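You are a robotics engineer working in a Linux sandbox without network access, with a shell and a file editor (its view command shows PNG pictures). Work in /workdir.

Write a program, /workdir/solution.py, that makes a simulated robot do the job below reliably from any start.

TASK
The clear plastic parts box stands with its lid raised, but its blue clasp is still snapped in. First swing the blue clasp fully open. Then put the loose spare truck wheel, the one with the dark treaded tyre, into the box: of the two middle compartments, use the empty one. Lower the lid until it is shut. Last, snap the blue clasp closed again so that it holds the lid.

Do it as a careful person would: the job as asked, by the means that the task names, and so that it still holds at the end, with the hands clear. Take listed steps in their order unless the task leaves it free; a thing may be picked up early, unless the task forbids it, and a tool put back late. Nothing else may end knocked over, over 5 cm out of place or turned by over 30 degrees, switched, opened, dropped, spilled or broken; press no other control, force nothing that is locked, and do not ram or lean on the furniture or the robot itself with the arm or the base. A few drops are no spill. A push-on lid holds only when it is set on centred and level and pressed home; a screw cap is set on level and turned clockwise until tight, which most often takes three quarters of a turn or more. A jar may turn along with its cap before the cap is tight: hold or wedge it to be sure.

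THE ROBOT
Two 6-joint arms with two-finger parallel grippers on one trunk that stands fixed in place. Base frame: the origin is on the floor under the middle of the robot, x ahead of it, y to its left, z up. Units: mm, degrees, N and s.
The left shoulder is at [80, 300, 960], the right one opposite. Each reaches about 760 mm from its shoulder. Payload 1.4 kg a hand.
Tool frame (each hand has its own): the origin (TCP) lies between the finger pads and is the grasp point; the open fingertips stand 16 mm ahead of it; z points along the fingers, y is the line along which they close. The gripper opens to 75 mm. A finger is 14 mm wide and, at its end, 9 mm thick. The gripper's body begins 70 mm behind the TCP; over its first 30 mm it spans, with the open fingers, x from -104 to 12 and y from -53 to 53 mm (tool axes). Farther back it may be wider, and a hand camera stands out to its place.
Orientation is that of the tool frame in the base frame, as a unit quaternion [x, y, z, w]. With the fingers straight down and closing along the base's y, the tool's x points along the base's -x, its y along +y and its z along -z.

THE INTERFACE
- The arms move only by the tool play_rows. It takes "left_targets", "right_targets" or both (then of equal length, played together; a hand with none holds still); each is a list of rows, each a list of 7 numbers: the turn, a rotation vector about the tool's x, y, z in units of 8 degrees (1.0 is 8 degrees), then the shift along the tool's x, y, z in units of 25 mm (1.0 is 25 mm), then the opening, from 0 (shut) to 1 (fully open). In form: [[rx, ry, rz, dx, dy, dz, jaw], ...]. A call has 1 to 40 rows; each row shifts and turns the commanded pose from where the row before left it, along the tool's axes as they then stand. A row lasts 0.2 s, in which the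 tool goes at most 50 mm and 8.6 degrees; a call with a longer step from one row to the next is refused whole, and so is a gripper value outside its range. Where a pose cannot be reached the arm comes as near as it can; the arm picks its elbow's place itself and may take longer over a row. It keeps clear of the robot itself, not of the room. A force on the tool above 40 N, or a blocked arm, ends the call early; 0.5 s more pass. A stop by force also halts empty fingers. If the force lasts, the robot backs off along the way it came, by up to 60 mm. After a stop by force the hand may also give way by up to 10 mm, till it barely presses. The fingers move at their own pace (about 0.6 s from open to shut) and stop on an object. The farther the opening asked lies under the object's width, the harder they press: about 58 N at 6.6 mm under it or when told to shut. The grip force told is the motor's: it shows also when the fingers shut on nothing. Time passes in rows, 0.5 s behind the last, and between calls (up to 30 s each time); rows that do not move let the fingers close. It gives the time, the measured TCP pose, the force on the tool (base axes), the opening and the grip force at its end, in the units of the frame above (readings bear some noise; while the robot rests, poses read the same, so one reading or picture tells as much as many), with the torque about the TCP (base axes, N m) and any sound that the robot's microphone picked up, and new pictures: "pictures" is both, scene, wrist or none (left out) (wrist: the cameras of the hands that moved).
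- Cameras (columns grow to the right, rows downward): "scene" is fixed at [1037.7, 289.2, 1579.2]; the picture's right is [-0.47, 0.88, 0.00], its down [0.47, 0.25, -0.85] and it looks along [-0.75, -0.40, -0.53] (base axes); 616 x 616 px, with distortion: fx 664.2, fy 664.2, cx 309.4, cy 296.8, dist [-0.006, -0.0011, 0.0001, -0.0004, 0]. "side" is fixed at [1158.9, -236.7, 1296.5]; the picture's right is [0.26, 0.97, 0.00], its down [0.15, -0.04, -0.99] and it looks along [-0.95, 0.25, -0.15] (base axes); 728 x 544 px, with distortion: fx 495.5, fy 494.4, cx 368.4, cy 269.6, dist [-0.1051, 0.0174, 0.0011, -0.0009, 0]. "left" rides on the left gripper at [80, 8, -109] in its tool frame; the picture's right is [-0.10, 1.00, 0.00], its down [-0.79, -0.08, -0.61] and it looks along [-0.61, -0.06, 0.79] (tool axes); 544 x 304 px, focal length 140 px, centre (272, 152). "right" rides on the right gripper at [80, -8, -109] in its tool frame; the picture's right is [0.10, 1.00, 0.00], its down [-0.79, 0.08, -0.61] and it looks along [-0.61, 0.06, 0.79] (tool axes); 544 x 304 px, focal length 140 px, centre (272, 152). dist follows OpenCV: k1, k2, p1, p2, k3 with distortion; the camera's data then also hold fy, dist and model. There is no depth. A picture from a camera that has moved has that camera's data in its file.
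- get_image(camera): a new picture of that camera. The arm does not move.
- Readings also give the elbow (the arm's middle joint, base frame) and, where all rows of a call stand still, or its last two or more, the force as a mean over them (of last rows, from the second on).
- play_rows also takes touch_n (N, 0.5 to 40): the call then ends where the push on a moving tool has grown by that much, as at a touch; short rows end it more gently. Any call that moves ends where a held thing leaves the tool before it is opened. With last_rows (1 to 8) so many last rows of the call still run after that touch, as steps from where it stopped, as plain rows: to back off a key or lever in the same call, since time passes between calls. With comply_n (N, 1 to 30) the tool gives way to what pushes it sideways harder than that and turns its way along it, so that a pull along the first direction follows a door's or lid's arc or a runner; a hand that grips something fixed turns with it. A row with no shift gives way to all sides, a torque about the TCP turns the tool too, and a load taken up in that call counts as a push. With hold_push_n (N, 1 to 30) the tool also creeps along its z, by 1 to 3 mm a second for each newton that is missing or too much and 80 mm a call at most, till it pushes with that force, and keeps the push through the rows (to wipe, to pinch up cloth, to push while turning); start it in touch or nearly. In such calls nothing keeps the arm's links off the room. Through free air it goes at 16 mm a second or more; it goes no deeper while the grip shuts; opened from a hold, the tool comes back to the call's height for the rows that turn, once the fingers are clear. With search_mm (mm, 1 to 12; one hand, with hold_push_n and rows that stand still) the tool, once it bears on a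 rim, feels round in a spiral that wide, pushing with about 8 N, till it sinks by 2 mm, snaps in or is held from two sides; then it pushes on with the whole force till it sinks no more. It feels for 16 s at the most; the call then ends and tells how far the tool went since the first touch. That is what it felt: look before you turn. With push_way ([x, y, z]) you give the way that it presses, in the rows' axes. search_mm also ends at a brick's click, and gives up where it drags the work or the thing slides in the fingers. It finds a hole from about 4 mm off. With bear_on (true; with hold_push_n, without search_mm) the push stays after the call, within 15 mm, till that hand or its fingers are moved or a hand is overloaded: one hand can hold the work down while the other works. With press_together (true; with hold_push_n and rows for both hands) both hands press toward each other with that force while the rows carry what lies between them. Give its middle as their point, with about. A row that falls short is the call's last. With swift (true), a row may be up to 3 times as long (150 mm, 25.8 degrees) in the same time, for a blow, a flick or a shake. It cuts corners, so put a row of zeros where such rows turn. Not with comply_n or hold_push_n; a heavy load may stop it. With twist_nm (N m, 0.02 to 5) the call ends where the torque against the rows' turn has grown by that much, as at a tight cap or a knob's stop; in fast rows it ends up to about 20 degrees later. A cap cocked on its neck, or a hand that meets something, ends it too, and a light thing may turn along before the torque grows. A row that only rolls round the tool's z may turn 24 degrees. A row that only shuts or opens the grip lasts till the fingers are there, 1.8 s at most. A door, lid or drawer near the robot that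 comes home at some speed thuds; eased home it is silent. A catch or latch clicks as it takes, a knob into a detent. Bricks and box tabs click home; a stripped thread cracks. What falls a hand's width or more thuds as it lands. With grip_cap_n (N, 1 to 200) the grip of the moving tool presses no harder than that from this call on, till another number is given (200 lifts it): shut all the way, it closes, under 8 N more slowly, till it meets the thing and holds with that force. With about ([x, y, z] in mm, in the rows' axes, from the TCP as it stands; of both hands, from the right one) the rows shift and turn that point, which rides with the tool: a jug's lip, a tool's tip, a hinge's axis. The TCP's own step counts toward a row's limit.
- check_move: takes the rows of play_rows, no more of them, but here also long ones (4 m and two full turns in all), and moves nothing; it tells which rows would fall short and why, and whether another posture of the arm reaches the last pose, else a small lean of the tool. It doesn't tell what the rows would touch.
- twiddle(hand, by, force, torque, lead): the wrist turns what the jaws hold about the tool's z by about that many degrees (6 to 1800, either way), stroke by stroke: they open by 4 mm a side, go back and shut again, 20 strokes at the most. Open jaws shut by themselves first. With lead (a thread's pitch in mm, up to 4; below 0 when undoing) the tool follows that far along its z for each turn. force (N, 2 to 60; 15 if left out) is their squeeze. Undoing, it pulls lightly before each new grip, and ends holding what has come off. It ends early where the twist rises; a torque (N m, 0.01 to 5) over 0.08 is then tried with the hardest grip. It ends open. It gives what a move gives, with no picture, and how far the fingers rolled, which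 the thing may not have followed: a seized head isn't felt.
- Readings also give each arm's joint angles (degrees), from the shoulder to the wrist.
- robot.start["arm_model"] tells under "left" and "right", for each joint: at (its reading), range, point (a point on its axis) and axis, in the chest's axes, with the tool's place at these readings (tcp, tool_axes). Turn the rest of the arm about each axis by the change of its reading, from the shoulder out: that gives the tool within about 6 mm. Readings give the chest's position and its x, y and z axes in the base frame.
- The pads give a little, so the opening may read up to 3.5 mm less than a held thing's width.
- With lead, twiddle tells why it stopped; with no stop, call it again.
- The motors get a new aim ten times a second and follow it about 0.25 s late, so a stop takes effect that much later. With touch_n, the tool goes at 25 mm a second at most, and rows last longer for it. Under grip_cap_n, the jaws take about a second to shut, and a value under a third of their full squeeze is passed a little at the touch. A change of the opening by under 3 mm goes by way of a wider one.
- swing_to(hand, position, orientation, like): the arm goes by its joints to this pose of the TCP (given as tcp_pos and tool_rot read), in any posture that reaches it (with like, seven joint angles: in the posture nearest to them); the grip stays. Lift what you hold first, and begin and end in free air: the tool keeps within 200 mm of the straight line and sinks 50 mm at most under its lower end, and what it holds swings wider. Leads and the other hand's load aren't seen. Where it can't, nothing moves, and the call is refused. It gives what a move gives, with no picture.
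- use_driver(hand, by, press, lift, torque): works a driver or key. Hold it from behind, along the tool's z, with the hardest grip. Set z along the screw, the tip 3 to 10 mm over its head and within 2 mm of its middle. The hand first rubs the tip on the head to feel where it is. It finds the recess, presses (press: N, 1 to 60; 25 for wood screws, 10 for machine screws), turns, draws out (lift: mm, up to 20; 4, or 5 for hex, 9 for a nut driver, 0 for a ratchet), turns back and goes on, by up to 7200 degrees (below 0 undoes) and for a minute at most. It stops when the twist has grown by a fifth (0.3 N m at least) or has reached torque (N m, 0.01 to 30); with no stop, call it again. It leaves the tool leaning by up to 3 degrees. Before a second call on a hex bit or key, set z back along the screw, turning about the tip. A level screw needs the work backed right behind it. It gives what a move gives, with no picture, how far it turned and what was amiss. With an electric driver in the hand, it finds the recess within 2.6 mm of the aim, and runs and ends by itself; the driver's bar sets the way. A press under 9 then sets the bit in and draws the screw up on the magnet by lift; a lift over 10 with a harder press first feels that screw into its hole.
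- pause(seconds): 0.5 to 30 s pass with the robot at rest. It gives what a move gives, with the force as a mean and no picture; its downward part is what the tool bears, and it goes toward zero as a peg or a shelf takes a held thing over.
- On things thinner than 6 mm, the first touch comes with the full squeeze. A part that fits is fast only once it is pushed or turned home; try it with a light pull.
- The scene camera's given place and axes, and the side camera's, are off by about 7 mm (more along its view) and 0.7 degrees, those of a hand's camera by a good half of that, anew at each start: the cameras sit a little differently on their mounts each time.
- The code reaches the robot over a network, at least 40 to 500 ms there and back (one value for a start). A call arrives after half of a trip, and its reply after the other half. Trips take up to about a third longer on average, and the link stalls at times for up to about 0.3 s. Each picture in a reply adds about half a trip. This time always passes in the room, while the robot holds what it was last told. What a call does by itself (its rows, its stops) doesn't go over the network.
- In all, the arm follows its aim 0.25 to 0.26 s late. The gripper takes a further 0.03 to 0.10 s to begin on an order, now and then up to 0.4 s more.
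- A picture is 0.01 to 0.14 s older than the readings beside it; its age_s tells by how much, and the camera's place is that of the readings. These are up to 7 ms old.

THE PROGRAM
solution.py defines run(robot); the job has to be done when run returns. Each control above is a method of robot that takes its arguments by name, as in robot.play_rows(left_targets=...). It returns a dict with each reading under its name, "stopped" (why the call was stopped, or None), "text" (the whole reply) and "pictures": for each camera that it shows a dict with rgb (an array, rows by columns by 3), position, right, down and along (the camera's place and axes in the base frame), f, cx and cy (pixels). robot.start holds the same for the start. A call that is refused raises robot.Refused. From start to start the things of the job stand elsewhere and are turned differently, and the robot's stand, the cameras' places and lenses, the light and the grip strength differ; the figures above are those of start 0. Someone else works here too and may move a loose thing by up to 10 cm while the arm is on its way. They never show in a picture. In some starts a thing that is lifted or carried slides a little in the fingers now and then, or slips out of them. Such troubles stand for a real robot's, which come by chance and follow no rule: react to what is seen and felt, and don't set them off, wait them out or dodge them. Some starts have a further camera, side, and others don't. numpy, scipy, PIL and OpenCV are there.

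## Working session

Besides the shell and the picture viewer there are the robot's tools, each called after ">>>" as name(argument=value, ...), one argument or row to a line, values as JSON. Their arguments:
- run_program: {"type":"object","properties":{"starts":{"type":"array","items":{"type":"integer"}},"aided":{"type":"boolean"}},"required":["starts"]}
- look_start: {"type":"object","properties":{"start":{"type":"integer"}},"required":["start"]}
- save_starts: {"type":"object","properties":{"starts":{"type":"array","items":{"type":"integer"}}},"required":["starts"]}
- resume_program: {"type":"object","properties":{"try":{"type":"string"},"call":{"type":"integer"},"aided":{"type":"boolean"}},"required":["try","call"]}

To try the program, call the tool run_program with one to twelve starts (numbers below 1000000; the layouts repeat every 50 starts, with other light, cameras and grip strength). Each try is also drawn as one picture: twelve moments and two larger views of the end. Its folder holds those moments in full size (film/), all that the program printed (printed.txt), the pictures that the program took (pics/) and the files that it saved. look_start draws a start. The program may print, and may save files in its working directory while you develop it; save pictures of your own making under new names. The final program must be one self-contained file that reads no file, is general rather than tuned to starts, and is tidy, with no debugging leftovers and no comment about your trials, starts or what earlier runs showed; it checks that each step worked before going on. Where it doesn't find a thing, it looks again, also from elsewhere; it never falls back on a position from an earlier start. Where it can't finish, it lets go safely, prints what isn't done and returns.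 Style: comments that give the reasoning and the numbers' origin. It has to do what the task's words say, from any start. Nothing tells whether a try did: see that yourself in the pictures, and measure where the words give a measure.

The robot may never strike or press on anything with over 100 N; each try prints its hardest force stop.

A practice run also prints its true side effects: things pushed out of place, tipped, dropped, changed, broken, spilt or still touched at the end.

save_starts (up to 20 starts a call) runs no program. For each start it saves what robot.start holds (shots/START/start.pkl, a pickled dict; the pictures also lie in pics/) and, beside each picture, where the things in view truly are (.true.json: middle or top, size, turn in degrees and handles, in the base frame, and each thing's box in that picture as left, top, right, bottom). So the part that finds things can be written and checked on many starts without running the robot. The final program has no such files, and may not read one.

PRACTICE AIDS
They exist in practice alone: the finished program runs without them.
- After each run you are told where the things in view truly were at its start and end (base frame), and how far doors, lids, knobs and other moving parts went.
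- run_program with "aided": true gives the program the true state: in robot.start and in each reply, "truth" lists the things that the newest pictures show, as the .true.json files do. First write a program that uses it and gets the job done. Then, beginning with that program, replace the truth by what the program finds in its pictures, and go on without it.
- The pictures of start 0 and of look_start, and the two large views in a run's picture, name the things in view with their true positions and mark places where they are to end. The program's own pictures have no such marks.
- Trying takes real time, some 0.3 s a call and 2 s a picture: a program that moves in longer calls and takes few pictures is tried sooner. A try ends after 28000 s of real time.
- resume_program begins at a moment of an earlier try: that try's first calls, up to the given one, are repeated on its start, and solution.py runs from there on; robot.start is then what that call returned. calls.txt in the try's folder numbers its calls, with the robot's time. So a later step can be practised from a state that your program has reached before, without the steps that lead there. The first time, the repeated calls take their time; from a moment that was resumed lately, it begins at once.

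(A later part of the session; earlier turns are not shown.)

```bash
cd /workdir && cat dev/p7_job.py
```

```text
# ----------------------------------------------------------------- the job

# Where the right hand comes and goes, in the box frame: on the robot's side,
# clear of the raised lid, with the box in view.
GATE = pose((0, 190, 170), hand_axes(-95, 40))
# Beyond this pitch the hand's camera would dip below the bench at the clasp.
STEEPEST = 56


class Job:
    """The four steps. Each first looks how things stand, so it can be taken up again after a mishap."""

    def __init__(self, robot):
        self.robot = robot
        self.belief = Belief()
        self.left, self.right = self.arms = [Arm(robot, side, self.belief) for side in SIDES]
        self.working = list(self.arms)
        self.sights = []
        self.lid = None
        self.compartment = None

    def attempt(self, name, step):
        """Do a step. After a mishap, take the hands away, find the box afresh and try again."""
        for _ in range(4):
            try:
                if not self.sights:
                    self.find_box()
                step()
                return True
            except Failed as mishap:
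                print(f'Trying to {name}: {mishap}.')
                self.clear_hands()
                self.sights = []
        return False

    # -- places

    def in_box(self, arm):
        return inv(self.belief.box) @ arm.pose

    def reaches(self, arm, tools, spare):
        """Whether the arm reaches poses given in the box frame, with some mm of stretch to spare."""
        return all(arm.solve(arm.chain.outward(self.belief.box @ tool, spare))[1] > JOINT_MARGIN for tool in tools)

    def bearing(self, arm, point):
        """The heading, in the box frame, from an arm's shoulder to a point."""
        return heading(point - apply(inv(self.belief.box), arm.chain.base))

    def park(self, arm):
        """Up and out to the arm's own side, short of the bench, out of the other arm's and the cameras' way."""
        if arm not in self.working:
            return
        if self.belief.box is None:
            arm.follow([pose((0, 0, 60)) @ arm.pose])
        else:
            u, v, z = self.in_box(arm)[:3, 3]
            if z < CARRY_Z:
                arm.nudge((0, 0, CARRY_Z + 10 - z))
            if arm is self.right and np.hypot(u, v) < 400 and v < 170:
                arm.travel(self.belief.box @ GATE)
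        arm.travel(pose((280, 430 * arm.sign, 1030), hand_axes(30 * arm.sign, 25)), OPEN_JAW)
        self.working.remove(arm)

    def call(self, arm):
        """Make this arm the one that works."""
        self.park(self.left if arm is self.right else self.right)
        if arm not in self.working:
            self.working.append(arm)

    def clear_hands(self):
        """Loosen whatever grip there is and park, as far as the arms can."""
        for arm in list(self.working):
            with suppress(Failed):
                arm.grip(min(arm.opening + 8, OPEN_JAW))
                self.park(arm)

    # -- looking

    def fixed_views(self):
        for arm in self.arms:
            self.park(arm)
        names = [name for name in ('scene', 'side') if name in self.robot.start['pictures']]
        return [View(self.robot.get_image(camera=name)['pictures'][name]) for name in names]

    def sight(self, arm, view):
        """A view paired with the box's pose in it."""
        return view, inv(arm.camera) @ self.belief.box

    def glance(self, arm):
        """A hand's picture, which also brings the belief up to date if enough of the box shows."""
        view = arm.view()
        self.belief.observe(arm, view, (1.5, 12))
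        return view

    def look(self, arm, tool=None):
        """Locate the box from a pose in its frame; again if the hand turns out to be well off that pose."""
        for _ in range(3):
            if tool is not None:
                arm.travel(self.belief.box @ tool)
            view, before = arm.view(), self.in_box(arm)[:3, 3]
            # The box is light: a touch shifts it by some mm, and someone may have moved it by 10 cm.
            if not self.belief.observe(arm, view, (1.5, 12, 45)):
                raise Failed(f'the {arm.side} hand does not see the box')
            if tool is None or np.linalg.norm(self.in_box(arm)[:3, 3] - before) < 15:
                break
        return view

    def find_box(self):
        """Find the box afresh with the fixed cameras or, failing them, with a hand's."""
        finds = [(view, *search_box(view)) for view in self.fixed_views()]
        for arm in self.arms:
            if max(share for *_, share in finds) < 0.5:
                self.call(arm)
                arm.travel(pose((330, 170 * arm.sign, 1120), hand_axes(-25 * arm.sign, 45)))
                view = arm.view()
                finds.append((view, *search_box(view)))
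        view, box, share = max(finds, key=lambda find: find[2])
        if share < 0.5:
            raise Failed('the box is not to be seen')
        self.belief.restart(view.pose @ box)
        self.sights = [(view, box) for view, box, share in finds if share >= 0.5]

    # -- the clasp

    def clasp_lean(self):
        """The least pitch at which the left arm reaches the clasp. Under 20 the fingers' slope meets the rim."""
        for spare, pitch in grid(SPARES, range(20, 42, 3)):
            if self.reaches(self.left, (holding((153, 50, 31), 180, pitch, TIP), self.over_clasp(pitch)), spare):
                return pitch
        raise Failed('the clasp is out of reach')

    @staticmethod
    def over_clasp(pitch):
        """A pose from which the camera, 130 mm or more over the bench, shows both the clasp and all the rims."""
        return pose((185, 50, 84 + 0.85 * pitch), hand_axes(180, pitch))

    def look_at_clasp(self, pitch, expected):
        """The clasp's angle, and the sight in which it was found."""
        sight = self.sight(self.left, self.look(self.left, self.over_clasp(pitch)))
        angle, match = clasp_angle(*sight, expected)
        if match < 0.45:
            raise Failed('the clasp is not to be made out')
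        return angle, sight

    def lean_over_clasp(self, pitch):
        """Learn the arm's error with the hand leaning as it will in the next move."""
        self.left.travel(self.belief.box @ self.over_clasp(pitch))
        self.glance(self.left)

    def swing_clasp(self, angle, by, pitch, height):
        """Pinch the clasp's sides, `height` mm up its plate, and turn the hand about its pivot.

        A pinch passes on a torque alone, so the loose box stays put. Beyond the
        clasp's stop the hand turns about its fingertips, and the pads slip.
        Gives the angle to which the clasp was led.
        """
        arm, box = self.left, self.belief.box
        pinch = box @ holding(apply(clasp_pose(angle), (7, 0, height)), 180, pitch, TIP)
        arm.follow([pinch @ pose((0, 0, -25))], 15, jaw=CLASP_WIDTH + 20)
        arm.follow([pinch @ pose((0, 0, -4))], 6)
        arm.settle(pinch)
        # The snap needs the firmer hold.
        arm.grip(0, 15 if angle < 15 else 8, 6)
        held = abs(arm.opening - CLASP_WIDTH) < 5
        if held:
            # The aim keeps its lead over the soft joints; only the true fingertips go round the pivot.
            goals, free = [arm.aim @ arm.error], min(by, CLASP_OPEN - angle)
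            lead = pose(goals[0][:3, 3] - arm.pose[:3, 3])
            for centre, degrees in ((PIVOT, free), (apply(clasp_pose(CLASP_OPEN), (7, 0, height)), by - free)):
                axis, start = lead @ box @ pose(centre), goals[-1]
                goals += [axis @ pose(rotation=turn('y', a)) @ inv(axis) @ start
                          for a in np.linspace(0, degrees, int(np.ceil(abs(degrees) / 3.5)) + 1)[1:]]
            arm.follow(goals[1:])
        arm.grip(CLASP_WIDTH + 20)
        arm.nudge(-25 * arm.pose[:3, 2])
        arm.follow([pose((0, 0, 30)) @ arm.pose], 15, jaw=OPEN_JAW)
        self.belief.doubt(3)
        return angle + by * held

    def open_clasp(self):
        self.call(self.left)
        lean, led_to = self.clasp_lean(), 0
        for _ in range(8):
            angle, sight = self.look_at_clasp(lean, min(led_to, CLASP_OPEN))
            # Near the stop the picture reads up to 8 degrees low, so a stroke beyond the stop makes sure.
            if led_to >= CLASP_OPEN + 6 and angle >= CLASP_OPEN - 10:
                self.sights.append(sight)
                return
            led_to = self.swing_clasp(angle, min(STEEPEST - lean, CLASP_OPEN + 10 - angle), lean, 10)
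        raise Failed('the clasp does not open')

    def push_clasp(self, angle):
        """Push the plate home with the shut fingertips; the lid's lip leaves no room for a pinch there.

        At a pitch of 48 the fingers' slope stands upright. The tips follow the
        plate's arc, so that they do not rub, and stop at the click. True if it came.
        """
        arm, pitch = self.left, 48

        def against(angle, gap):
            point = apply(clasp_pose(angle), (8.8, 0, 14)) + (gap, 0, 0)
            return self.belief.box @ holding(point, 180, pitch, TIP_CORNER)

        self.lean_over_clasp(pitch)
        arm.follow([pose((0, 0, 25)) @ against(angle, 22)], 15, jaw=0)
        arm.follow([against(angle, 14)], 8)
        arm.settle(against(angle, 14), 2)
        arm.heard = ''
        # The last steps aim up to 5 mm too deep, for what error the pose may still have.
        for step in [(angle, 6), *((a, a / 15) for a in np.arange(angle - 6, 3, -7)), (0, 0), (0, -2.5), (0, -5)]:
            arm.settle(against(*step), 1, 3, 2)
            if 'click' in arm.heard:
                break
        arm.nudge(self.belief.box[:3, :3] @ (25, 0, 15))
        arm.follow([pose((0, 0, 20)) @ arm.pose], 15, jaw=OPEN_JAW)
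        self.belief.doubt(3)
        return 'click' in arm.heard

    def snap_clasp(self):
        self.call(self.left)
        lean, expected, pushes, clicked = self.clasp_lean(), CLASP_OPEN, 0, False
        for _ in range(7):
            angle, sight = self.look_at_clasp(lean, expected)
            if self.lid_in([sight]):
                raise Failed('the lid is not shut')
            # The snap pulls the clasp in from 8 degrees, so it rests either at 0 or well outside.
            if angle <= 6 and clicked or angle <= 4 and pushes > 1:
                return
            if angle > 46:
                # Only from about 40 degrees on do the fingertips get under the plate.
                by = min(angle - 38, STEEPEST - lean)
                self.lean_over_clasp(lean + by)
                expected = self.swing_clasp(angle, -by, lean + by, 17)
            else:
                clicked, pushes = self.push_clasp(angle), pushes + 1
                expected = 0 if clicked else angle
        raise Failed('the clasp does not snap in')

    # -- the wheel

    def way_in(self, arm, point, pitch, spare):
        """The heading nearest to the arm's own plane at which it can hold the wheel at a point, or None."""
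        for yaw in self.bearing(arm, point) + np.array([0, 15, -15, 30, -30, 45, -45, 60, -60, 75, -75]):
            tools = holding(point, yaw, pitch), holding((*point[:2], CARRY_Z + 6), yaw, pitch)
            if clearance(tools, OPEN_JAW, self.lid).min() > 3 and self.reaches(arm, tools, spare):
                return yaw
        return None

    def ways_down(self, spare, steepest):
        """Arm, pitch, heading and point for setting the wheel into its compartment, the best way first."""
        ways = []
        for arm in self.arms:
            for swerve, pitch in grid(np.arange(-45, 46, 15), np.arange(10, steepest + 1, 5)):
                yaw = self.bearing(arm, self.compartment) + swerve
                tools = [holding((*self.compartment[:2], z), yaw, pitch) for z in (20, CARRY_Z + 6)]
                if self.reaches(arm, tools, spare):
                    cost, point = release_point(self.compartment, yaw, pitch, GRASP, self.lid)
                    # A steep hand close to the arm's own plane is the surest.
                    ways.append((cost + 0.15 * pitch + 0.03 * abs(swerve), arm, pitch, yaw, point))
        return [way for cost, *way in sorted(ways, key=lambda way: way[0]) if cost < 50]

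    def first_carry(self, wheel, ways, spare):
        """The first of the ways that can also begin at the wheel, with the heading there; or None."""
        starts = {}
        for arm, pitch, yaw, point in ways:
            if (arm, pitch) not in starts:
                starts[arm, pitch] = self.way_in(arm, wheel, pitch, spare)
            start = starts[arm, pitch]
            if start is not None and yaw is not None:
                ends = holding((*wheel[:2], CARRY_Z), start, pitch), holding((*point[:2], CARRY_Z), yaw, pitch)
                if clearance(between(*ends, 20, 10), OPEN_JAW, self.lid).min() > 10:
                    return arm, pitch, start, yaw, point
        return None

    def plan_carry(self, wheel):
        """Arm, pitch, heading at the wheel, and heading and point where it is set down.

        The pitch is the same at both ends, so the wheel stays level. If no arm
        reaches both the wheel and the compartment, one arm first puts it in
        front of the box for the other, as far in from the bench's edge as can be.
        """
        # At a pitch of 50 the camera only just clears the bench, so that comes late.
        for spare, steepest in zip(np.repeat(SPARES, (1, 2, 1)), (45, 45, 50, 50)):
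            ways = self.ways_down(spare, steepest)
            plan = self.first_carry(wheel, ways, spare)
            for v in (-85, -70, -55):
                relay = np.array([200, v, WHEEL_HALF + 2])
                if plan is None and self.first_carry(relay, ways, spare):
                    halfway = ((arm, pitch, self.way_in(arm, relay, pitch, spare), relay)
                               for pitch in range(10, steepest + 1, 5) for arm in self.arms)
                    plan = self.first_carry(wheel, halfway, spare)
            if plan is not None:
                return plan
        raise Failed('the wheel is out of reach')

    def find_wheel(self):
        """The wheel's middle, in the box frame, from the fixed cameras or, failing them, from the left hand's."""
        bench = grid(np.arange(330, 850, 6), np.arange(-450, 600, 6), [self.belief.box[2, 3] + WHEEL_HALF])
        places = apply(inv(self.belief.box), bench)
        finds = [search_wheel(view, inv(self.belief.box) @ view.pose, places) for view in self.fixed_views()]
        for point in ((250, -60, 190), (100, 0, 190)):
            if max(score for _, score in finds) < 0.55:
                self.call(self.left)
                view = self.look(self.left, pose(point, hand_axes(200, 45)))
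                finds.append(search_wheel(view, inv(self.belief.box) @ self.left.camera, places))
        place, score = max(finds, key=lambda find: find[1])
        if score < 0.5:
            raise Failed('the wheel is not to be seen')
        return place

    def wheel_near(self, arm, view, guess):
        """The wheel's middle as a hand sees it, within the 10 cm and a bit by which it may have been moved."""
        camera, steps = inv(self.belief.box) @ arm.camera, np.arange(-125, 126, 5)
        places = grid(steps + guess[0], steps + guess[1], [WHEEL_HALF])
        places[:, 2] += FLOOR_Z * (abs(places[:, :2]) < (RIM_U, RIM_V)).all(1)
        place, score = search_wheel(view, camera, places)
        wheel, share = fit_wheel(view, inv(camera) @ pose(place), (10, 10, 10, 2, 2, 0.1))
        if score < 0.35 or share < 0.5:
            raise Failed('the wheel is not where it was')
        return (camera @ wheel)[:3, 3]

    def is_stowed(self, wheel):
        """Whether the wheel lies within its compartment and below the rims, give or take 4 mm."""
        inside = (abs(wheel - self.compartment)[:2] < COMPARTMENT_SIZE / 2 - WHEEL_RADIUS + 4).all()
        return inside and wheel[2] + WHEEL_HALF < RIM_Z + 2

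    @staticmethod
    def has_wheel(arm):
        """The pads give by about 2 mm."""
        return abs(arm.opening + 2 - 2 * WHEEL_RADIUS) < 7

    def hover(self, arm, wheel, yaw, pitch):
        """Close in on the wheel in two looks. Gives its middle, and whether the open jaws stand right above it."""
        arm.travel(self.belief.box @ holding((*wheel[:2], CARRY_Z + 6), yaw, pitch), OPEN_JAW)
        seen = self.wheel_near(arm, self.glance(arm), wheel)
        if np.linalg.norm(seen - wheel) > 15 or self.is_stowed(seen):
            return seen, False
        # The fingertips are then 20 mm over the wheel and 10 over the rims.
        arm.follow([self.belief.box @ holding(seen + (0, 0, 38), yaw, pitch)], 15)
        wheel = self.wheel_near(arm, self.glance(arm), seen)
        return wheel, np.linalg.norm(wheel - seen) < 15

    def carry(self, arm, wheel, start, pitch, yaw, point):
        """Pick the wheel up and set it down at the point; after a mishap, back where it was."""
        grasp = self.belief.box @ holding(wheel, start, pitch)
        arm.settle(pose((0, 0, 2 * WHEEL_HALF + 2)) @ grasp, 1.5, 3)
        self.lower(arm, grasp)
        # 35 N hold a toy wheel many times over, without squashing its tyre.
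        arm.grip(0, 35, 6)
        if not self.has_wheel(arm):
            raise Failed('the fingers missed the wheel')
        raised = pose((0, 0, CARRY_Z - wheel[2])) @ grasp
        try:
            arm.follow([raised], 10)
            self.set_down(arm, yaw, pitch, point)
        except Failed:
            if self.has_wheel(arm):
                arm.nudge((0, 0, raised[2, 3] - arm.pose[2, 3]))
                arm.follow([raised], 15)
                self.lower(arm, pose((0, 0, 3)) @ grasp)
            raise
        arm.grip(RELEASE_JAW)
        arm.nudge((0, 0, 30), 6)
        arm.follow([self.belief.box @ holding((*point[:2], CARRY_Z + 6), yaw, pitch)], 12, jaw=OPEN_JAW)
        self.belief.doubt(3)

    @staticmethod
    def lower(arm, goal):
        """Straight down to a goal. The last 5 mm go by the readings, as the soft joints may sink that much."""
        arm.nudge((0, 0, goal[2, 3] + 5 - arm.pose[2, 3]), 5)
        arm.settle(goal, 1.5, 3)

    def set_down(self, arm, yaw, pitch, point):
        """Bring the held wheel to a point, allowing for how it has come to sit in the fingers."""
        arm.follow([self.belief.box @ holding((*point[:2], CARRY_Z), yaw, pitch)], 18)
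        into_box = abs(point[0]) < RIM_U
        view = self.look(arm) if into_box else self.glance(arm)
        level = inv(holding((0, 0, 0), 0, pitch))
        wheel, share = fit_wheel(view, inv(arm.mount) @ level, (6, 1.5, 6, 4, 8, 0.1))
        spot = (arm.mount @ wheel)[:3, 3] if share > 0.5 else GRASP
        if into_box:
            point = release_point(self.compartment, yaw, pitch, spot, self.lid)[1]
        above = self.belief.box @ holding((*point[:2], CARRY_Z - 10), yaw, pitch, spot)
        arm.follow([pose((0, 0, 6)) @ above], 12)
        arm.settle(above, 1.5, 4)
        if not self.has_wheel(arm):
            raise Failed('the wheel slipped out')
        self.lower(arm, self.belief.box @ holding(point, yaw, pitch, spot))

    def stow_wheel(self):
        self.lid = self.lid_in(self.sights)
        if self.lid < 60:
            raise Failed('the lid is not up')
        if self.compartment is None:
            self.compartment = min(COMPARTMENTS, key=lambda c: sum(clutter(*sight, c) for sight in self.sights))
        wheel = self.find_wheel()
        for _ in range(10):
            # A wheel that seems to be in its place already gets a close look from straight above it.
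            arm, pitch, start, yaw, point = self.plan_carry(wheel + (0, 0, 30 * self.is_stowed(wheel)))
            if arm not in self.working:
                # Each arm learns its own error, and the bench's height, at the box.
                self.call(arm)
                self.look(arm, GATE if arm is self.right else pose((185, 30, 110), hand_axes(185, max(pitch, 30))))
                continue
            wheel, ready = self.hover(arm, wheel, start, pitch)
            if ready:
                self.carry(arm, wheel, start, pitch, yaw, point)
                wheel = self.wheel_near(arm, self.glance(arm), point)
            if self.is_stowed(wheel):
                return
        raise Failed('the wheel does not get into its compartment')

    # -- the lid

    @staticmethod
    def lid_in(sights):
        """The lid's angle in these sights; 0 if no edge of it shows apart from the rims."""
        angle, evidence = lid_angle(sights)
        return angle if evidence > 60 else 0.0

    def fork_lid(self):
        """Take the raised lid's side edge loosely between the right hand's fingers. Gives the lid's angle."""
        arm = self.right
        # The lid lies in the middle between the open fingers when they are 12 mm over.
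        arm.travel(self.belief.box @ fork(self.lid) @ pose((0, 12, -80)), OPEN_JAW)
        angle, evidence = lid_angle([self.sight(arm, arm.view())], self.lid - 10, self.lid + 10)
        if evidence < 15:
            raise Failed('the lid is not where it was')
        astride = self.belief.box @ fork(angle) @ pose((0, 12, 0))
        try:
            arm.follow([astride @ pose((0, 0, -50)), astride], 10)
            arm.settle(astride, 2, 3)
            arm.grip(FORK_JAW)
        except Failed:
            self.leave_raised_lid()
            raise
        return angle

    def leave_raised_lid(self):
        self.right.grip(OPEN_JAW)
        self.right.nudge(-80 * self.right.pose[:3, 2])

    def lead_lid(self, start, end):
        """Move the fork along the lid's arc, in steps of 2.5 degrees."""
        angles = np.linspace(start, end, int(abs(end - start) / 2.5) + 2)
        self.right.follow([self.belief.box @ fork(angle) for angle in angles], 12)

    def ease_lid_down(self, top):
        """Let the lid ride down on the lower finger; a firm grip would drag the light box after the arm's errors."""
        arm = self.right
        try:
            for start, end in ((top - 3, 40), (40, 14)):
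                self.lead_lid(start, end)
                self.belief.doubt(3)
                self.glance(arm)
            arm.follow([self.belief.box @ wedge(13, 16)], 4)
            arm.settle(self.belief.box @ wedge(13, 14), 1.5, 3, 3)
        except Failed:
            # Below 70 degrees the lid would fall, so it goes back up before the hand lets go.
            here = self.in_box(arm)[:3, 3]
            self.lead_lid(min(np.arange(6, top), key=lambda a: np.linalg.norm(fork(a)[:3, 3] - here)), top - 3)
            self.leave_raised_lid()
            raise
        self.glance(arm)
        # The lid is flush with the wall, so the finger has to leave before it is shut: the lid slides
        # down the tip and drops the last 7 mm. A touch of the rim would drag the box along, and the
        # slanting tip, 9 mm thick, reaches 7 mm lower; this way keeps it 4 mm clear.
        arm.heard = ''
        try:
            for depth, height in ((10, 12), (7, 11), (4, 9.5), (1, 7.5), (-2, 7), (-6, 7), (-10, 7)):
                if not arm.heard:
                    arm.settle(self.belief.box @ wedge(depth, height), 1.2, 2, 2)
        finally:
            arm.nudge(self.belief.box[:3, :3] @ (0, 8, 8), 3)
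            arm.nudge(self.belief.box[:3, :3] @ (0, 22, 10))
            self.belief.doubt(3)

    def lower_lid(self):
        arm = self.right
        self.call(arm)
        self.lid = self.lid_in([*self.sights, self.sight(arm, self.look(arm, GATE))])
        if self.lid >= 60:
            self.ease_lid_down(self.fork_lid())
        self.lid = self.lid_in([self.sight(arm, self.look(arm, pose((70, 125, 110), hand_axes(-90, 35))))])
        if self.lid:
            raise Failed(f'the lid stands at {self.lid:.0f} degrees')


def run(robot):
    job = Job(robot)
    steps = [('open the clasp', job.open_clasp), ('put the wheel into its compartment', job.stow_wheel),
             ('shut the lid', job.lower_lid), ('snap the clasp closed', job.snap_clasp)]
    while steps and job.attempt(*steps[0]):
        steps.pop(0)
    job.clear_hands()
    print('Not done: ' + '; '.join(name for name, _ in steps) + '.' if steps else 'Done.')
```

```bash
cd /workdir && cat dev/p1_geom.py dev/p2_view.py dev/p3_fing.py dev/p5_find.py
```

```text
"""Open the parts box's clasp, stow the spare wheel, lower the lid, snap the clasp shut.

Units are mm and degrees. Poses are 4x4 matrices.

Box frame: origin on the bench under the middle of the box, u along the box
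from the hinge to the clasp, v across it toward the clasp's side, z up.

The arms' readings are several mm and degrees off, more than a 22 mm clasp
allows. So each hand finds its own true pose by fitting the box's wireframe
in its camera, and every fine move is a correction of what that fit shows.
"""
from contextlib import suppress

import cv2
import numpy as np
from scipy.ndimage import map_coordinates
from scipy.optimize import least_squares
from scipy.spatial.transform import Rotation

# The box is 285 x 180 x 36 mm. These are the middle lines of its 2.4 mm rims.
RIM_U, RIM_V, RIM_Z, FOOT_Z = 141.3, 88.8, 35.0, 1.1
DIVIDER_U, DIVIDER_Z = 47.5, 34.3
FLOOR_Z = 3.5
HINGE = np.array([-144.0, 0.0, 37.0])
LID_LENGTH = 286.5
# The two middle compartments: their middles on the floor, and their inner size.
COMPARTMENTS = np.array([(0, 44.4, FLOOR_Z), (0, -44.4, FLOOR_Z)])
COMPARTMENT_SIZE = np.array([92.6, 86.4])
# The clasp is 22 mm wide and swings out by 70 degrees. Its parts, as ranges of
# u and z about its pivot when it is shut: the plate, the hook and the foot.
PIVOT = np.array([146.7, 50.0, 22.0])
CLASP_WIDTH, CLASP_OPEN = 22.0, 70.0
CLASP_PARTS = [((5.8, 8.8), (-3, 22)), ((1.8, 8.8), (19, 22)), ((-2, 8.8), (-3, 3))]
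# The wheel is 61 mm across and 27 mm thick.
WHEEL_RADIUS, WHEEL_HALF = 30.5, 13.5

rng = np.random.default_rng(0)


class Failed(Exception):
    """A step could not be brought about."""


# ---------------------------------------------------------------- geometry

def pose(position=(0, 0, 0), rotation=np.eye(3)):
    T = np.eye(4)
    T[:3, :3], T[:3, 3] = rotation, position
    return T


def turn(axis, degrees):
    return Rotation.from_euler(axis, degrees, degrees=True).as_matrix()


def inv(T):
    return pose(-T[:3, :3].T @ T[:3, 3], T[:3, :3].T)


def apply(T, points):
    """Points moved by one pose, or by each of a stack of poses."""
    points = np.asarray(points, float)
    if T.ndim == 2:
        return points @ T[:3, :3].T + T[:3, 3]
    return points @ T[:, :3, :3].transpose(0, 2, 1) + T[:, None, :3, 3]


def motion(steps):
    """Poses from rows of [shift, rotation vector]."""
    steps = np.asarray(steps, float)
    T = np.zeros(steps.shape[:-1] + (4, 4))
    T[..., :3, :3] = Rotation.from_rotvec(steps[..., 3:], degrees=True).as_matrix()
    T[..., :3, 3], T[..., 3, 3] = steps[..., :3], 1
    return T


def step_of(T):
    return np.r_[T[:3, 3], Rotation.from_matrix(T[:3, :3]).as_rotvec(degrees=True)]


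def unit(vectors):
    return vectors / np.maximum(np.linalg.norm(vectors, axis=-1, keepdims=True), 1e-9)


def heading(vector):
    return np.degrees(np.arctan2(vector[1], vector[0]))


def wrap(degrees):
    return (degrees + 180) % 360 - 180


def ramp(values, low, high):
    return np.clip((values - low) / (high - low), 0, 1)


def grid(*axes):
    return np.stack(np.meshgrid(*axes, indexing='ij'), -1).reshape(-1, len(axes))


def circle(angles):
    return np.stack([np.cos(angles), np.sin(angles), 0 * angles], -1)


class Wires:
    """Straight edges, sampled as points that each stand for a short stretch."""

    def __init__(self, edges, spacing=12.0):
        self.edges = np.array(edges, float)
        points, stretches = [], []
        for a, b in self.edges:
            n = max(2, int(np.linalg.norm(b - a) / spacing))
            points.append(a + (b - a) * (np.arange(n)[:, None] + 0.5) / n)
            stretches.append(np.tile((b - a) / n, (n, 1)))
        self.points, self.stretches = np.vstack(points), np.vstack(stretches)


def tray_edges():
    U, V = RIM_U, RIM_V
    edges = [[(-U, 0, DIVIDER_Z), (U, 0, DIVIDER_Z)]]
    edges += [[(u, -V, DIVIDER_Z), (u, V, DIVIDER_Z)] for u in (-DIVIDER_U, DIVIDER_U)]
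    for z in (FOOT_Z, RIM_Z):
        edges += [[(u, -V, z), (u, V, z)] for u in (-U, U)]
        edges += [[(-U, v, z), (U, v, z)] for v in (-V, V)]
    return edges


def lid_pose(angle):
    """The lid's frame: origin on the hinge, x along the lid, z out of its top."""
    return pose(HINGE, turn('y', -angle))


def clasp_pose(angle):
    return pose(PIVOT, turn('y', angle))


def lid_edges(angle):
    V, L = RIM_V, LID_LENGTH
    corners = apply(lid_pose(angle), [(20, V, 0), (L, V, 0), (L, -V, 0), (20, -V, 0)])
    return [corners[i:i + 2] for i in range(3)]


TRAY = Wires(tray_edges())
# Rings on the tyre's hull; its shoulders are rounded off by 3 mm.
TYRE = np.vstack([circle(np.radians(np.arange(0, 360, 5.0))) * radius + (0, 0, side * z)
                  for radius, z in ((WHEEL_RADIUS, 9), (WHEEL_RADIUS - 3, WHEEL_HALF)) for side in (-1, 1)])


# ------------------------------------------------------------------ vision

def rim_lines(rgb):
    """An image in which the box's rims are bright lines, and where they can be.

    The rims are bluish and all behind them is warm or grey, so blue minus red
    shows them evenly, whether lit, glinting or overexposed. They are never
    dark, as the fingertips are.
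    """
    grey = cv2.GaussianBlur(rgb.mean(2), (0, 0), 0.7)
    return cv2.GaussianBlur(rgb[..., 2] - rgb[..., 0], (0, 0), 0.6), grey > 0.33 * np.percentile(grey, 90)


def outline_lines(rgb):
    """An image in which the outlines of dark things are bright lines, scaled like the rims."""
    grey = cv2.GaussianBlur(rgb.mean(2), (0, 0), 0.6)
    grey *= 200 / np.percentile(grey, 90)
    dark = cv2.erode(grey, np.ones((5, 5))) < 90
    return np.hypot(*np.gradient(grey)) * dark / 5, dark


def profiles(image, pixels, normals, across, half):
    """An image's values along the normal through each pixel, averaged over `half` pixels to either side."""
    spots = (pixels[:, None, None] + normals[:, None, None] * across[:, None, None]
             + (normals[:, ::-1] * (1, -1))[:, None, None] * np.arange(-half, half + 1)[:, None])
    return map_coordinates(image, [spots[..., 1], spots[..., 0]], order=1, mode='nearest').mean(2)


class View:
    """One picture with its camera, and the search for known edges in it."""

    DIRECTIONS = 12

    def __init__(self, picture, lines=rim_lines):
        self.rgb = picture['rgb'].astype(np.float32)
        self.height, self.width = self.rgb.shape[:2]
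        axes = np.array([picture['right'], picture['down'], picture['along']]).T
        self.pose = pose(picture['position'], Rotation.from_matrix(axes).as_matrix())
        self.f = np.array([picture['f'], picture.get('fy', picture['f'])])
        self.centre = np.array([picture['cx'], picture['cy']])
        self.dist = np.array(picture.get('dist', np.zeros(5)), float)
        self.lines, self.valid = lines(self.rgb)
        self._ridges = {}

    def project(self, points):
        """Pixels of points given in the camera's frame; far outside if behind it."""
        depth = points[..., 2:]
        xy = np.where(depth > 10, points[..., :2] / np.maximum(depth, 10), 1e3)
        if self.dist.any():
            k1, k2, p1, p2, k3 = self.dist
            x, y = xy[..., 0], xy[..., 1]
            r = np.minimum(x * x + y * y, 1.5)
            g = 1 + r * (k1 + r * (k2 + r * k3))
            xy = np.stack([x * g + 2 * p1 * x * y + p2 * (r + 2 * x * x),
                           y * g + p1 * (r + 2 * y * y) + 2 * p2 * x * y], -1)
        return xy * self.f + self.centre

    def ray(self, pixel):
        """The unit ray through a pixel, in the camera's frame."""
        ray = np.r_[(np.asarray(pixel, float) - self.centre) / self.f, 1.0]
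        for _ in range(5):
            ray[:2] += (pixel - self.project(ray * 100)) / self.f
        return unit(ray)

    def inside(self, pixels, margin=3):
        return ((pixels >= margin) & (pixels < (self.width - margin, self.height - margin))).all(-1)

    def sample(self, image, points):
        """An image's values at points given in the camera's frame; 0 outside it."""
        pixels = self.project(points)
        return map_coordinates(image, [pixels[..., 1], pixels[..., 0]], order=1)

    def tints(self):
        """Log ratios of green and blue to red, and brightness, with the bright, neutral bench as 0, 0, 1."""
        rgb = cv2.GaussianBlur(self.rgb, (0, 0), 0.7)
        grey = rgb.mean(2)
        # The added 8 levels keep the grain of near-black pixels from passing for colour.
        ratios = np.log((rgb[..., 1:] + 8) / (rgb[..., :1] + 8))
        ratios -= np.median(ratios[grey > np.median(grey)], 0)
        return ratios[..., 0], ratios[..., 1], grey / np.percentile(grey, 90)

    def ridges(self, blur):
        """Per line direction: how much each pixel looks like a rim (0 to 1)."""
        if not self._ridges:
            along, maps = np.arange(-4, 4.1, 0.5), []
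            for angle in np.arange(self.DIRECTIONS) * np.pi / self.DIRECTIONS:
                t = np.array([np.cos(angle), np.sin(angle)])
                lines = []
                for side in (0, -3, 3):
                    xy = 8 + along[:, None] * t + side * np.array([-t[1], t[0]])
                    tent = np.maximum(0, 1 - abs(np.arange(17) - xy[:, :, None]))
                    kernel = np.float32(tent[:, 1].T @ tent[:, 0] / len(along))
                    lines.append(cv2.filter2D(self.lines, -1, kernel))
                # Rims stand 4 to 20 levels above both sides; the grain is about 1.
                maps.append(self.valid * np.clip((lines[0] - np.maximum(*lines[1:]) - 0.7) / 3.5, 0, 1))
            self._ridges[0] = np.array(maps, np.float32)
        if blur not in self._ridges:
            self._ridges[blur] = np.array([cv2.GaussianBlur(m, (0, 0), blur) * max(1, blur)
                                           for m in self._ridges[0]]).clip(0, 1)
        return self._ridges[blur]

    def trace(self, T, wires):
        """Where the wires lie in the picture: pixels, and pixel stretches."""
        pixels = self.project(apply(T, wires.points))
        return pixels, self.project(apply(T, wires.points + 0.1 * wires.stretches)) * 10 - pixels * 10

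    def support(self, T, wires, blur=0):
        """Pixels of rim found along the wires at pose(s) T, and pixels of wire not hidden."""
        pixels, stretches = self.trace(T, wires)
        length = np.minimum(np.linalg.norm(stretches, axis=-1), 14) * self.inside(pixels)
        way = np.arctan2(stretches[..., 1], stretches[..., 0]) * self.DIRECTIONS / np.pi
        x, y = (np.rint(pixels[..., i].clip(0, n - 1)).astype(int)
                for i, n in enumerate((self.width, self.height)))
        found = self.ridges(blur)[np.rint(way).astype(int) % self.DIRECTIONS, y, x]
        return (found * length).sum(-1), (length * self.valid[y, x]).sum(-1)

    def rim_points(self, T, wires, reach):
        """The nearest rim across each wire point: indices, pixels, normals and weights."""
        pixels, stretches = self.trace(T, wires)
        index = np.flatnonzero(self.inside(pixels, 5))
        pixels, stretches = pixels[index], stretches[index]
        normal = unit(stretches)[:, ::-1] * (-1, 1)
        across = np.arange(-reach - 2.5, reach + 2.6, 0.5)
        profile = profiles(self.lines, pixels, normal, across, 3)
        left, middle, right, across = profile[:, :-10], profile[:, 5:-5], profile[:, 10:], across[5:-5]
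        bump, clear = middle - (left + right) / 2, middle - np.maximum(left, right)
        best = np.argmax(np.minimum(bump, 4 + 0.3 * bump) * (clear > 0.5) * np.exp(-0.5 * (across / reach) ** 2), 1)
        rows, k = np.arange(len(index)), best.clip(1, len(across) - 2)
        a, b, c = (bump[rows, k + d] for d in (-1, 0, 1))
        offset = across[k] + 0.5 * np.clip(0.5 * (a - c) / np.minimum(a - 2 * b + c, -1e-3), -1, 1)
        good = (clear[rows, k] > 1.5) & (k == best)
        weight = np.sqrt(np.minimum(np.linalg.norm(stretches, axis=1), 7) / 7)
        return index[good], (pixels + normal * offset[:, None])[good], normal[good], weight[good]

    def polish(self, place, spread, start, wires, reaches):
        """Least squares on the rims. place(x) is the box in the camera; x has the prior 0 +- spread."""
        x, covariance = start.copy(), np.diag(spread ** 2)
        nudges = np.vstack([np.zeros(6), 0.01 * np.eye(6)])
        for reach in reaches:
            index, pixels, normal, weight = self.rim_points(place(x), wires, reach)
            for _ in range(3):
                misses = ((self.project(apply(place(x + nudges), wires.points[index])) - pixels) * normal).sum(-1)
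                slope = (misses[1:] - misses[0]).T / 0.01
                # Rim points are good to 0.4 px; far ones are other lines and count little.
                w = (weight / 0.4) ** 2 / (1 + (misses[0] / (0.22 * reach)) ** 2)
                covariance = np.linalg.inv(slope.T * w @ slope + np.diag(spread ** -2.0))
                x -= covariance @ (slope.T * w @ misses[0] + x / spread ** 2)
        return x, covariance

    def fit(self, place, spread, wires):
        """The best x for place(x): a coarse-to-fine search over the prior, then a polish."""
        spread = np.asarray(spread, float)
        coarse = Wires(wires.edges, 24.0)

        def worth(x, wires, blur):
            found, length = self.support(place(x), wires, blur)
            return found - 0.15 * length - 4 * ((x / spread) ** 2).sum(-1)

        xs = rng.normal(size=(5000, 6)) * spread
        for blur, keep, shake in ((4, 60, 0.3), (2.5, 30, 0.15), (1.5, 6, 0)):
            xs = xs[np.argsort(-worth(xs, coarse, blur))[:keep]]
            if shake:
                xs = np.vstack([xs, np.repeat(xs, 40, 0) + rng.normal(size=(40 * keep, 6)) * spread * shake])
        fits = [self.polish(place, spread, x, wires, (5, 4, 3, 2, 2)) for x in [np.zeros(6), *xs]]
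        x, covariance = max(fits, key=lambda fit: worth(fit[0], wires, 0))
        found, length = self.support(place(x), wires)
        return x, covariance, found, found / max(length, 1)


# The outline of the left hand's fingers as its camera sees them, as chains of
# tool-frame points with the jaws shut (triangulated from pictures at several
# openings). The right hand is its mirror image.
FINGER_OUTLINES = {
    -1: [[(6.9, -2.7, 13.4), (3.9, -9.3, -8.0), (7.8, -23.9, -54.4), (6.8, -24.9, -62.0), (-16.6, -19.4, -65.6)],
         [(-3.5, 0.9, 14.8), (-55.2, -2.8, -40.1)]],
    +1: [[(7.1, 3.1, 13.4), (6.1, 8.2, -10.9), (10.8, 20.6, -52.7), (5.6, 24.5, -59.2)],
         [(-4.8, -0.1, 14.5), (-44.3, 2.3, -29.8)], [(7.4, -29.9, -64.2), (5.3, 4.1, -62.7)]]}


def finger_wires(side, opening):
    mirror = (1, 1 if side == 'left' else -1, 1)
    edges = []
    for sign, chains in FINGER_OUTLINES.items():
        for chain in chains:
            chain = (np.array(chain) + (0, sign * opening / 2, 0)) * mirror
            edges += list(zip(chain[:-1], chain[1:]))
    return Wires(edges, 4.0)


def search_box(view):
    """The box's pose in the camera and the share of its rims that show, with no guess to start from.

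    Each teal patch may be the clasp. Behind it the box is tried at all headings
    and at all bench heights that the arms could work on.
    """
    green, blue, _ = view.tints()
    # The clasp's log ratios are 0.3 to 0.8 in green and 0.5 to 1.1 in blue; pure blue things have less green.
    teal = (green > 0.25) & (blue > 0.38) & (green > 0.4 * blue + 0.04)
    count, _, stats, centres = cv2.connectedComponentsWithStats(np.uint8(teal))
    coarse, tries = Wires(tray_edges(), 24.0), []
    for patch in range(1, count):
        ray = view.pose[:3, :3] @ view.ray(centres[patch])
        for height in np.arange(780, 1000, 12):
            distance = (height - view.pose[2, 3]) / min(ray[2], -0.01)
            place = view.pose[:3, 3] + ray * distance
            # The clasp shows 100 to 700 square mm, and lies within the arms' reach.
            area = stats[patch, cv2.CC_STAT_AREA] * (distance / view.f[0]) ** 2
            if distance > 0 and 40 < area < 1500 and 200 < place[0] < 800 and abs(place[1]) < 600:
                turns = motion([(*place, 0, 0, yaw) for yaw in np.arange(0, 360, 2.0)])
                tries.append(inv(view.pose) @ turns @ pose(-PIVOT - (6, 0, 10)))
    if not tries:
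        return np.eye(4), 0.0
    tries = np.vstack(tries)
    found, length = view.support(tries, coarse, 2.5)
    best = tries[np.argmax(found - 0.15 * length)]
    x, _, found, share = view.fit(lambda x: best @ motion(x), (6, 6, 8, 1, 1, 1.5), TRAY)
    return best @ motion(x), share * (found > 200)


def lid_angle(sights, low=2.5, high=105):
    """The lid's angle from pairs of a view and the box in it, and the pixels of edge that speak for it.

    A shut lid's edges are one with the rims, so the search starts above that.
    """
    angles = np.arange(max(low, 2.5), high, 0.5)
    lids = np.array([lid_pose(angle) @ inv(lid_pose(0)) for angle in angles])
    found, length = np.sum([view.support(box @ lids, Wires(lid_edges(0)), 1) for view, box in sights], 0)
    # Chance lines cover up to a tenth of any wire.
    best = np.argmax(found - 0.1 * length)
    return angles[best], found[best] - 0.1 * length[best]


def clasp_angle(view, box, expected):
    """The angle at which the clasp's outline best fits the bluish pixels, and how well (up to 1)."""
    zoom, size = 4, 200
    corner = view.project(apply(box, PIVOT + (10, 0, 8))) - size / zoom / 2
    bluish = np.float32(ramp(view.tints()[1], 0.05, 0.35))
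    seen = cv2.warpAffine(bluish, np.c_[np.eye(2), -corner] * zoom, (size, size))
    angles = np.arange(0, CLASP_OPEN + 1, 2)
    outlines = np.zeros((len(angles), size, size), np.float32)
    for angle, outline in zip(angles, outlines):
        for us, zs in CLASP_PARTS:
            corners = apply(box @ clasp_pose(angle), grid(us, (-CLASP_WIDTH / 2, CLASP_WIDTH / 2), zs))
            pixels = np.int32(np.rint((view.project(corners) - corner) * zoom))
            cv2.fillConvexPoly(outline, cv2.convexHull(pixels), 1)
    swept = cv2.dilate(outlines.max(0), np.ones((5 * zoom + 1, 5 * zoom + 1)))

    def edges(image):
        # Only edges near the clasp's way count, since blue things may lie behind it.
        return (image - cv2.GaussianBlur(image, (0, 0), 3 * zoom)) * swept

    # The box's fit is good to half a pixel, so the outline may shift by that much.
    scores = np.array([cv2.matchTemplate(edges(seen), edges(cv2.GaussianBlur(outline, (0, 0), zoom))[2:-2, 2:-2],
                                         cv2.TM_CCORR_NORMED).max() for outline in outlines])
    # A clear picture favours the true angle by 0.25 or more; only a doubtful one yields to what is expected.
    best = np.argmax(scores + 0.12 * (abs(angles - expected) <= 10))
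    return angles[best], scores[best]


def clutter(view, box, middle):
    """How much small, dark detail a compartment's floor shows; glints and shadows are broad or bright."""
    points = middle + grid(np.arange(-34, 35), np.arange(-31, 32), [4])
    floor = view.sample(view.tints()[2], apply(box, points)).reshape(69, 63)
    dents = cv2.morphologyEx(floor, cv2.MORPH_BLACKHAT, np.ones((15, 15))) / np.maximum(floor.mean(), 0.1)
    return np.percentile(cv2.morphologyEx(dents, cv2.MORPH_OPEN, np.ones((3, 3))), 98)


def search_wheel(view, camera, places):
    """At which of the `places` the wheel's middle is, if it lies flat, and a score up to 1.

    `camera` is the camera's pose in the frame of the places. The wheel shows
    a grey-blue face on a dark tread, with the bright bench all round it.
    """
    green, blue, grey = view.tints()
    face = ramp(blue, 0.08, 0.2) * ramp(blue, 0.85, 0.65) * ramp(green, 0.42, 0.3) * ramp(grey, 0.12, 0.22)
    solid = np.maximum(ramp(blue, 0.12, 0.26), ramp(grey, 0.65, 0.35))
    angles = np.radians(np.arange(7.5, 360, 15))
    # The outline is the upper shoulder on the far side and the lower one on the near side.
    heights = -np.sign(np.cos(angles))[:, None] * (0, 0, WHEEL_HALF - 2)

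    def rate(places, band):
        toward = camera[:3, 3] - places
        ring = circle(np.arctan2(toward[:, 1], toward[:, 0])[:, None] + angles)

        def mean(image, points):
            return view.sample(image, apply(inv(camera), places[:, None] + points)).mean(1)

        top = mean(face, ring * np.resize((8, 16, 22), 24)[:, None] + (0, 0, WHEEL_HALF))
        inner = mean(solid, ring * (WHEEL_RADIUS - band) + heights)
        outer = mean(1 - solid, ring * (WHEEL_RADIUS + band) + heights)
        return top * inner * outer, inner + outer + 0.3 * top

    best = places[np.argmax(rate(places, 8)[0])]
    near = best + grid(np.arange(-9, 10), np.arange(-9, 10), [0])
    best = near[np.argmax(sum(rate(near, band)[1] for band in (1.5, 3, 5)))]
    return best, rate(best[None], 6)[0][0]


def fit_wheel(view, guess, spread):
    """The wheel's pose in the camera, and the share of its outline that shows.

    The outline's size gives the distance to 2 mm, whatever the arm's error.
    Red is the colour in which both tread and face are darkest against the bench.
    """
    red = cv2.GaussianBlur(view.rgb[..., 0], (0, 0), 0.7)
    red /= np.percentile(red, 90)
    normals = circle(np.radians(np.arange(0, 360, 7.5)))[:, :2]
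    x, spread = np.zeros(6), np.array(spread, float)

    def outline(x):
        pixels = view.project(apply(guess @ motion(x), TYRE))
        return pixels[np.argmax(pixels @ normals.T, 0)]

    def misses(x):
        return ((outline(x) - edge) * normals).sum(1)[found]

    for reach in (7, 4, 2.5, 2):
        across = np.arange(-reach - 2, reach + 2.1, 0.25)
        profile = profiles(red, outline(x), normals, across, 2)
        # An edge rises within 2 px, from dark to bright. The black fingers hide the outline.
        inside, outside = profile[:, :-16], profile[:, 16:]
        rise = (profile[:, 12:-4] - profile[:, 4:-12]) * (inside < 0.7 * outside) * (outside > 0.35)
        best = rise.argmax(1)
        found = (rise.max(1) > 0.08) & (best > 0) & (best < rise.shape[1] - 1)
        edge = outline(x) + normals * across[8:-8][best, None]
        x = least_squares(lambda x: np.r_[misses(x) / 0.7, x / spread], x, loss='soft_l1', x_scale=spread).x
    return guess @ motion(x), (abs(misses(x)) < 1).sum() / len(normals)
```

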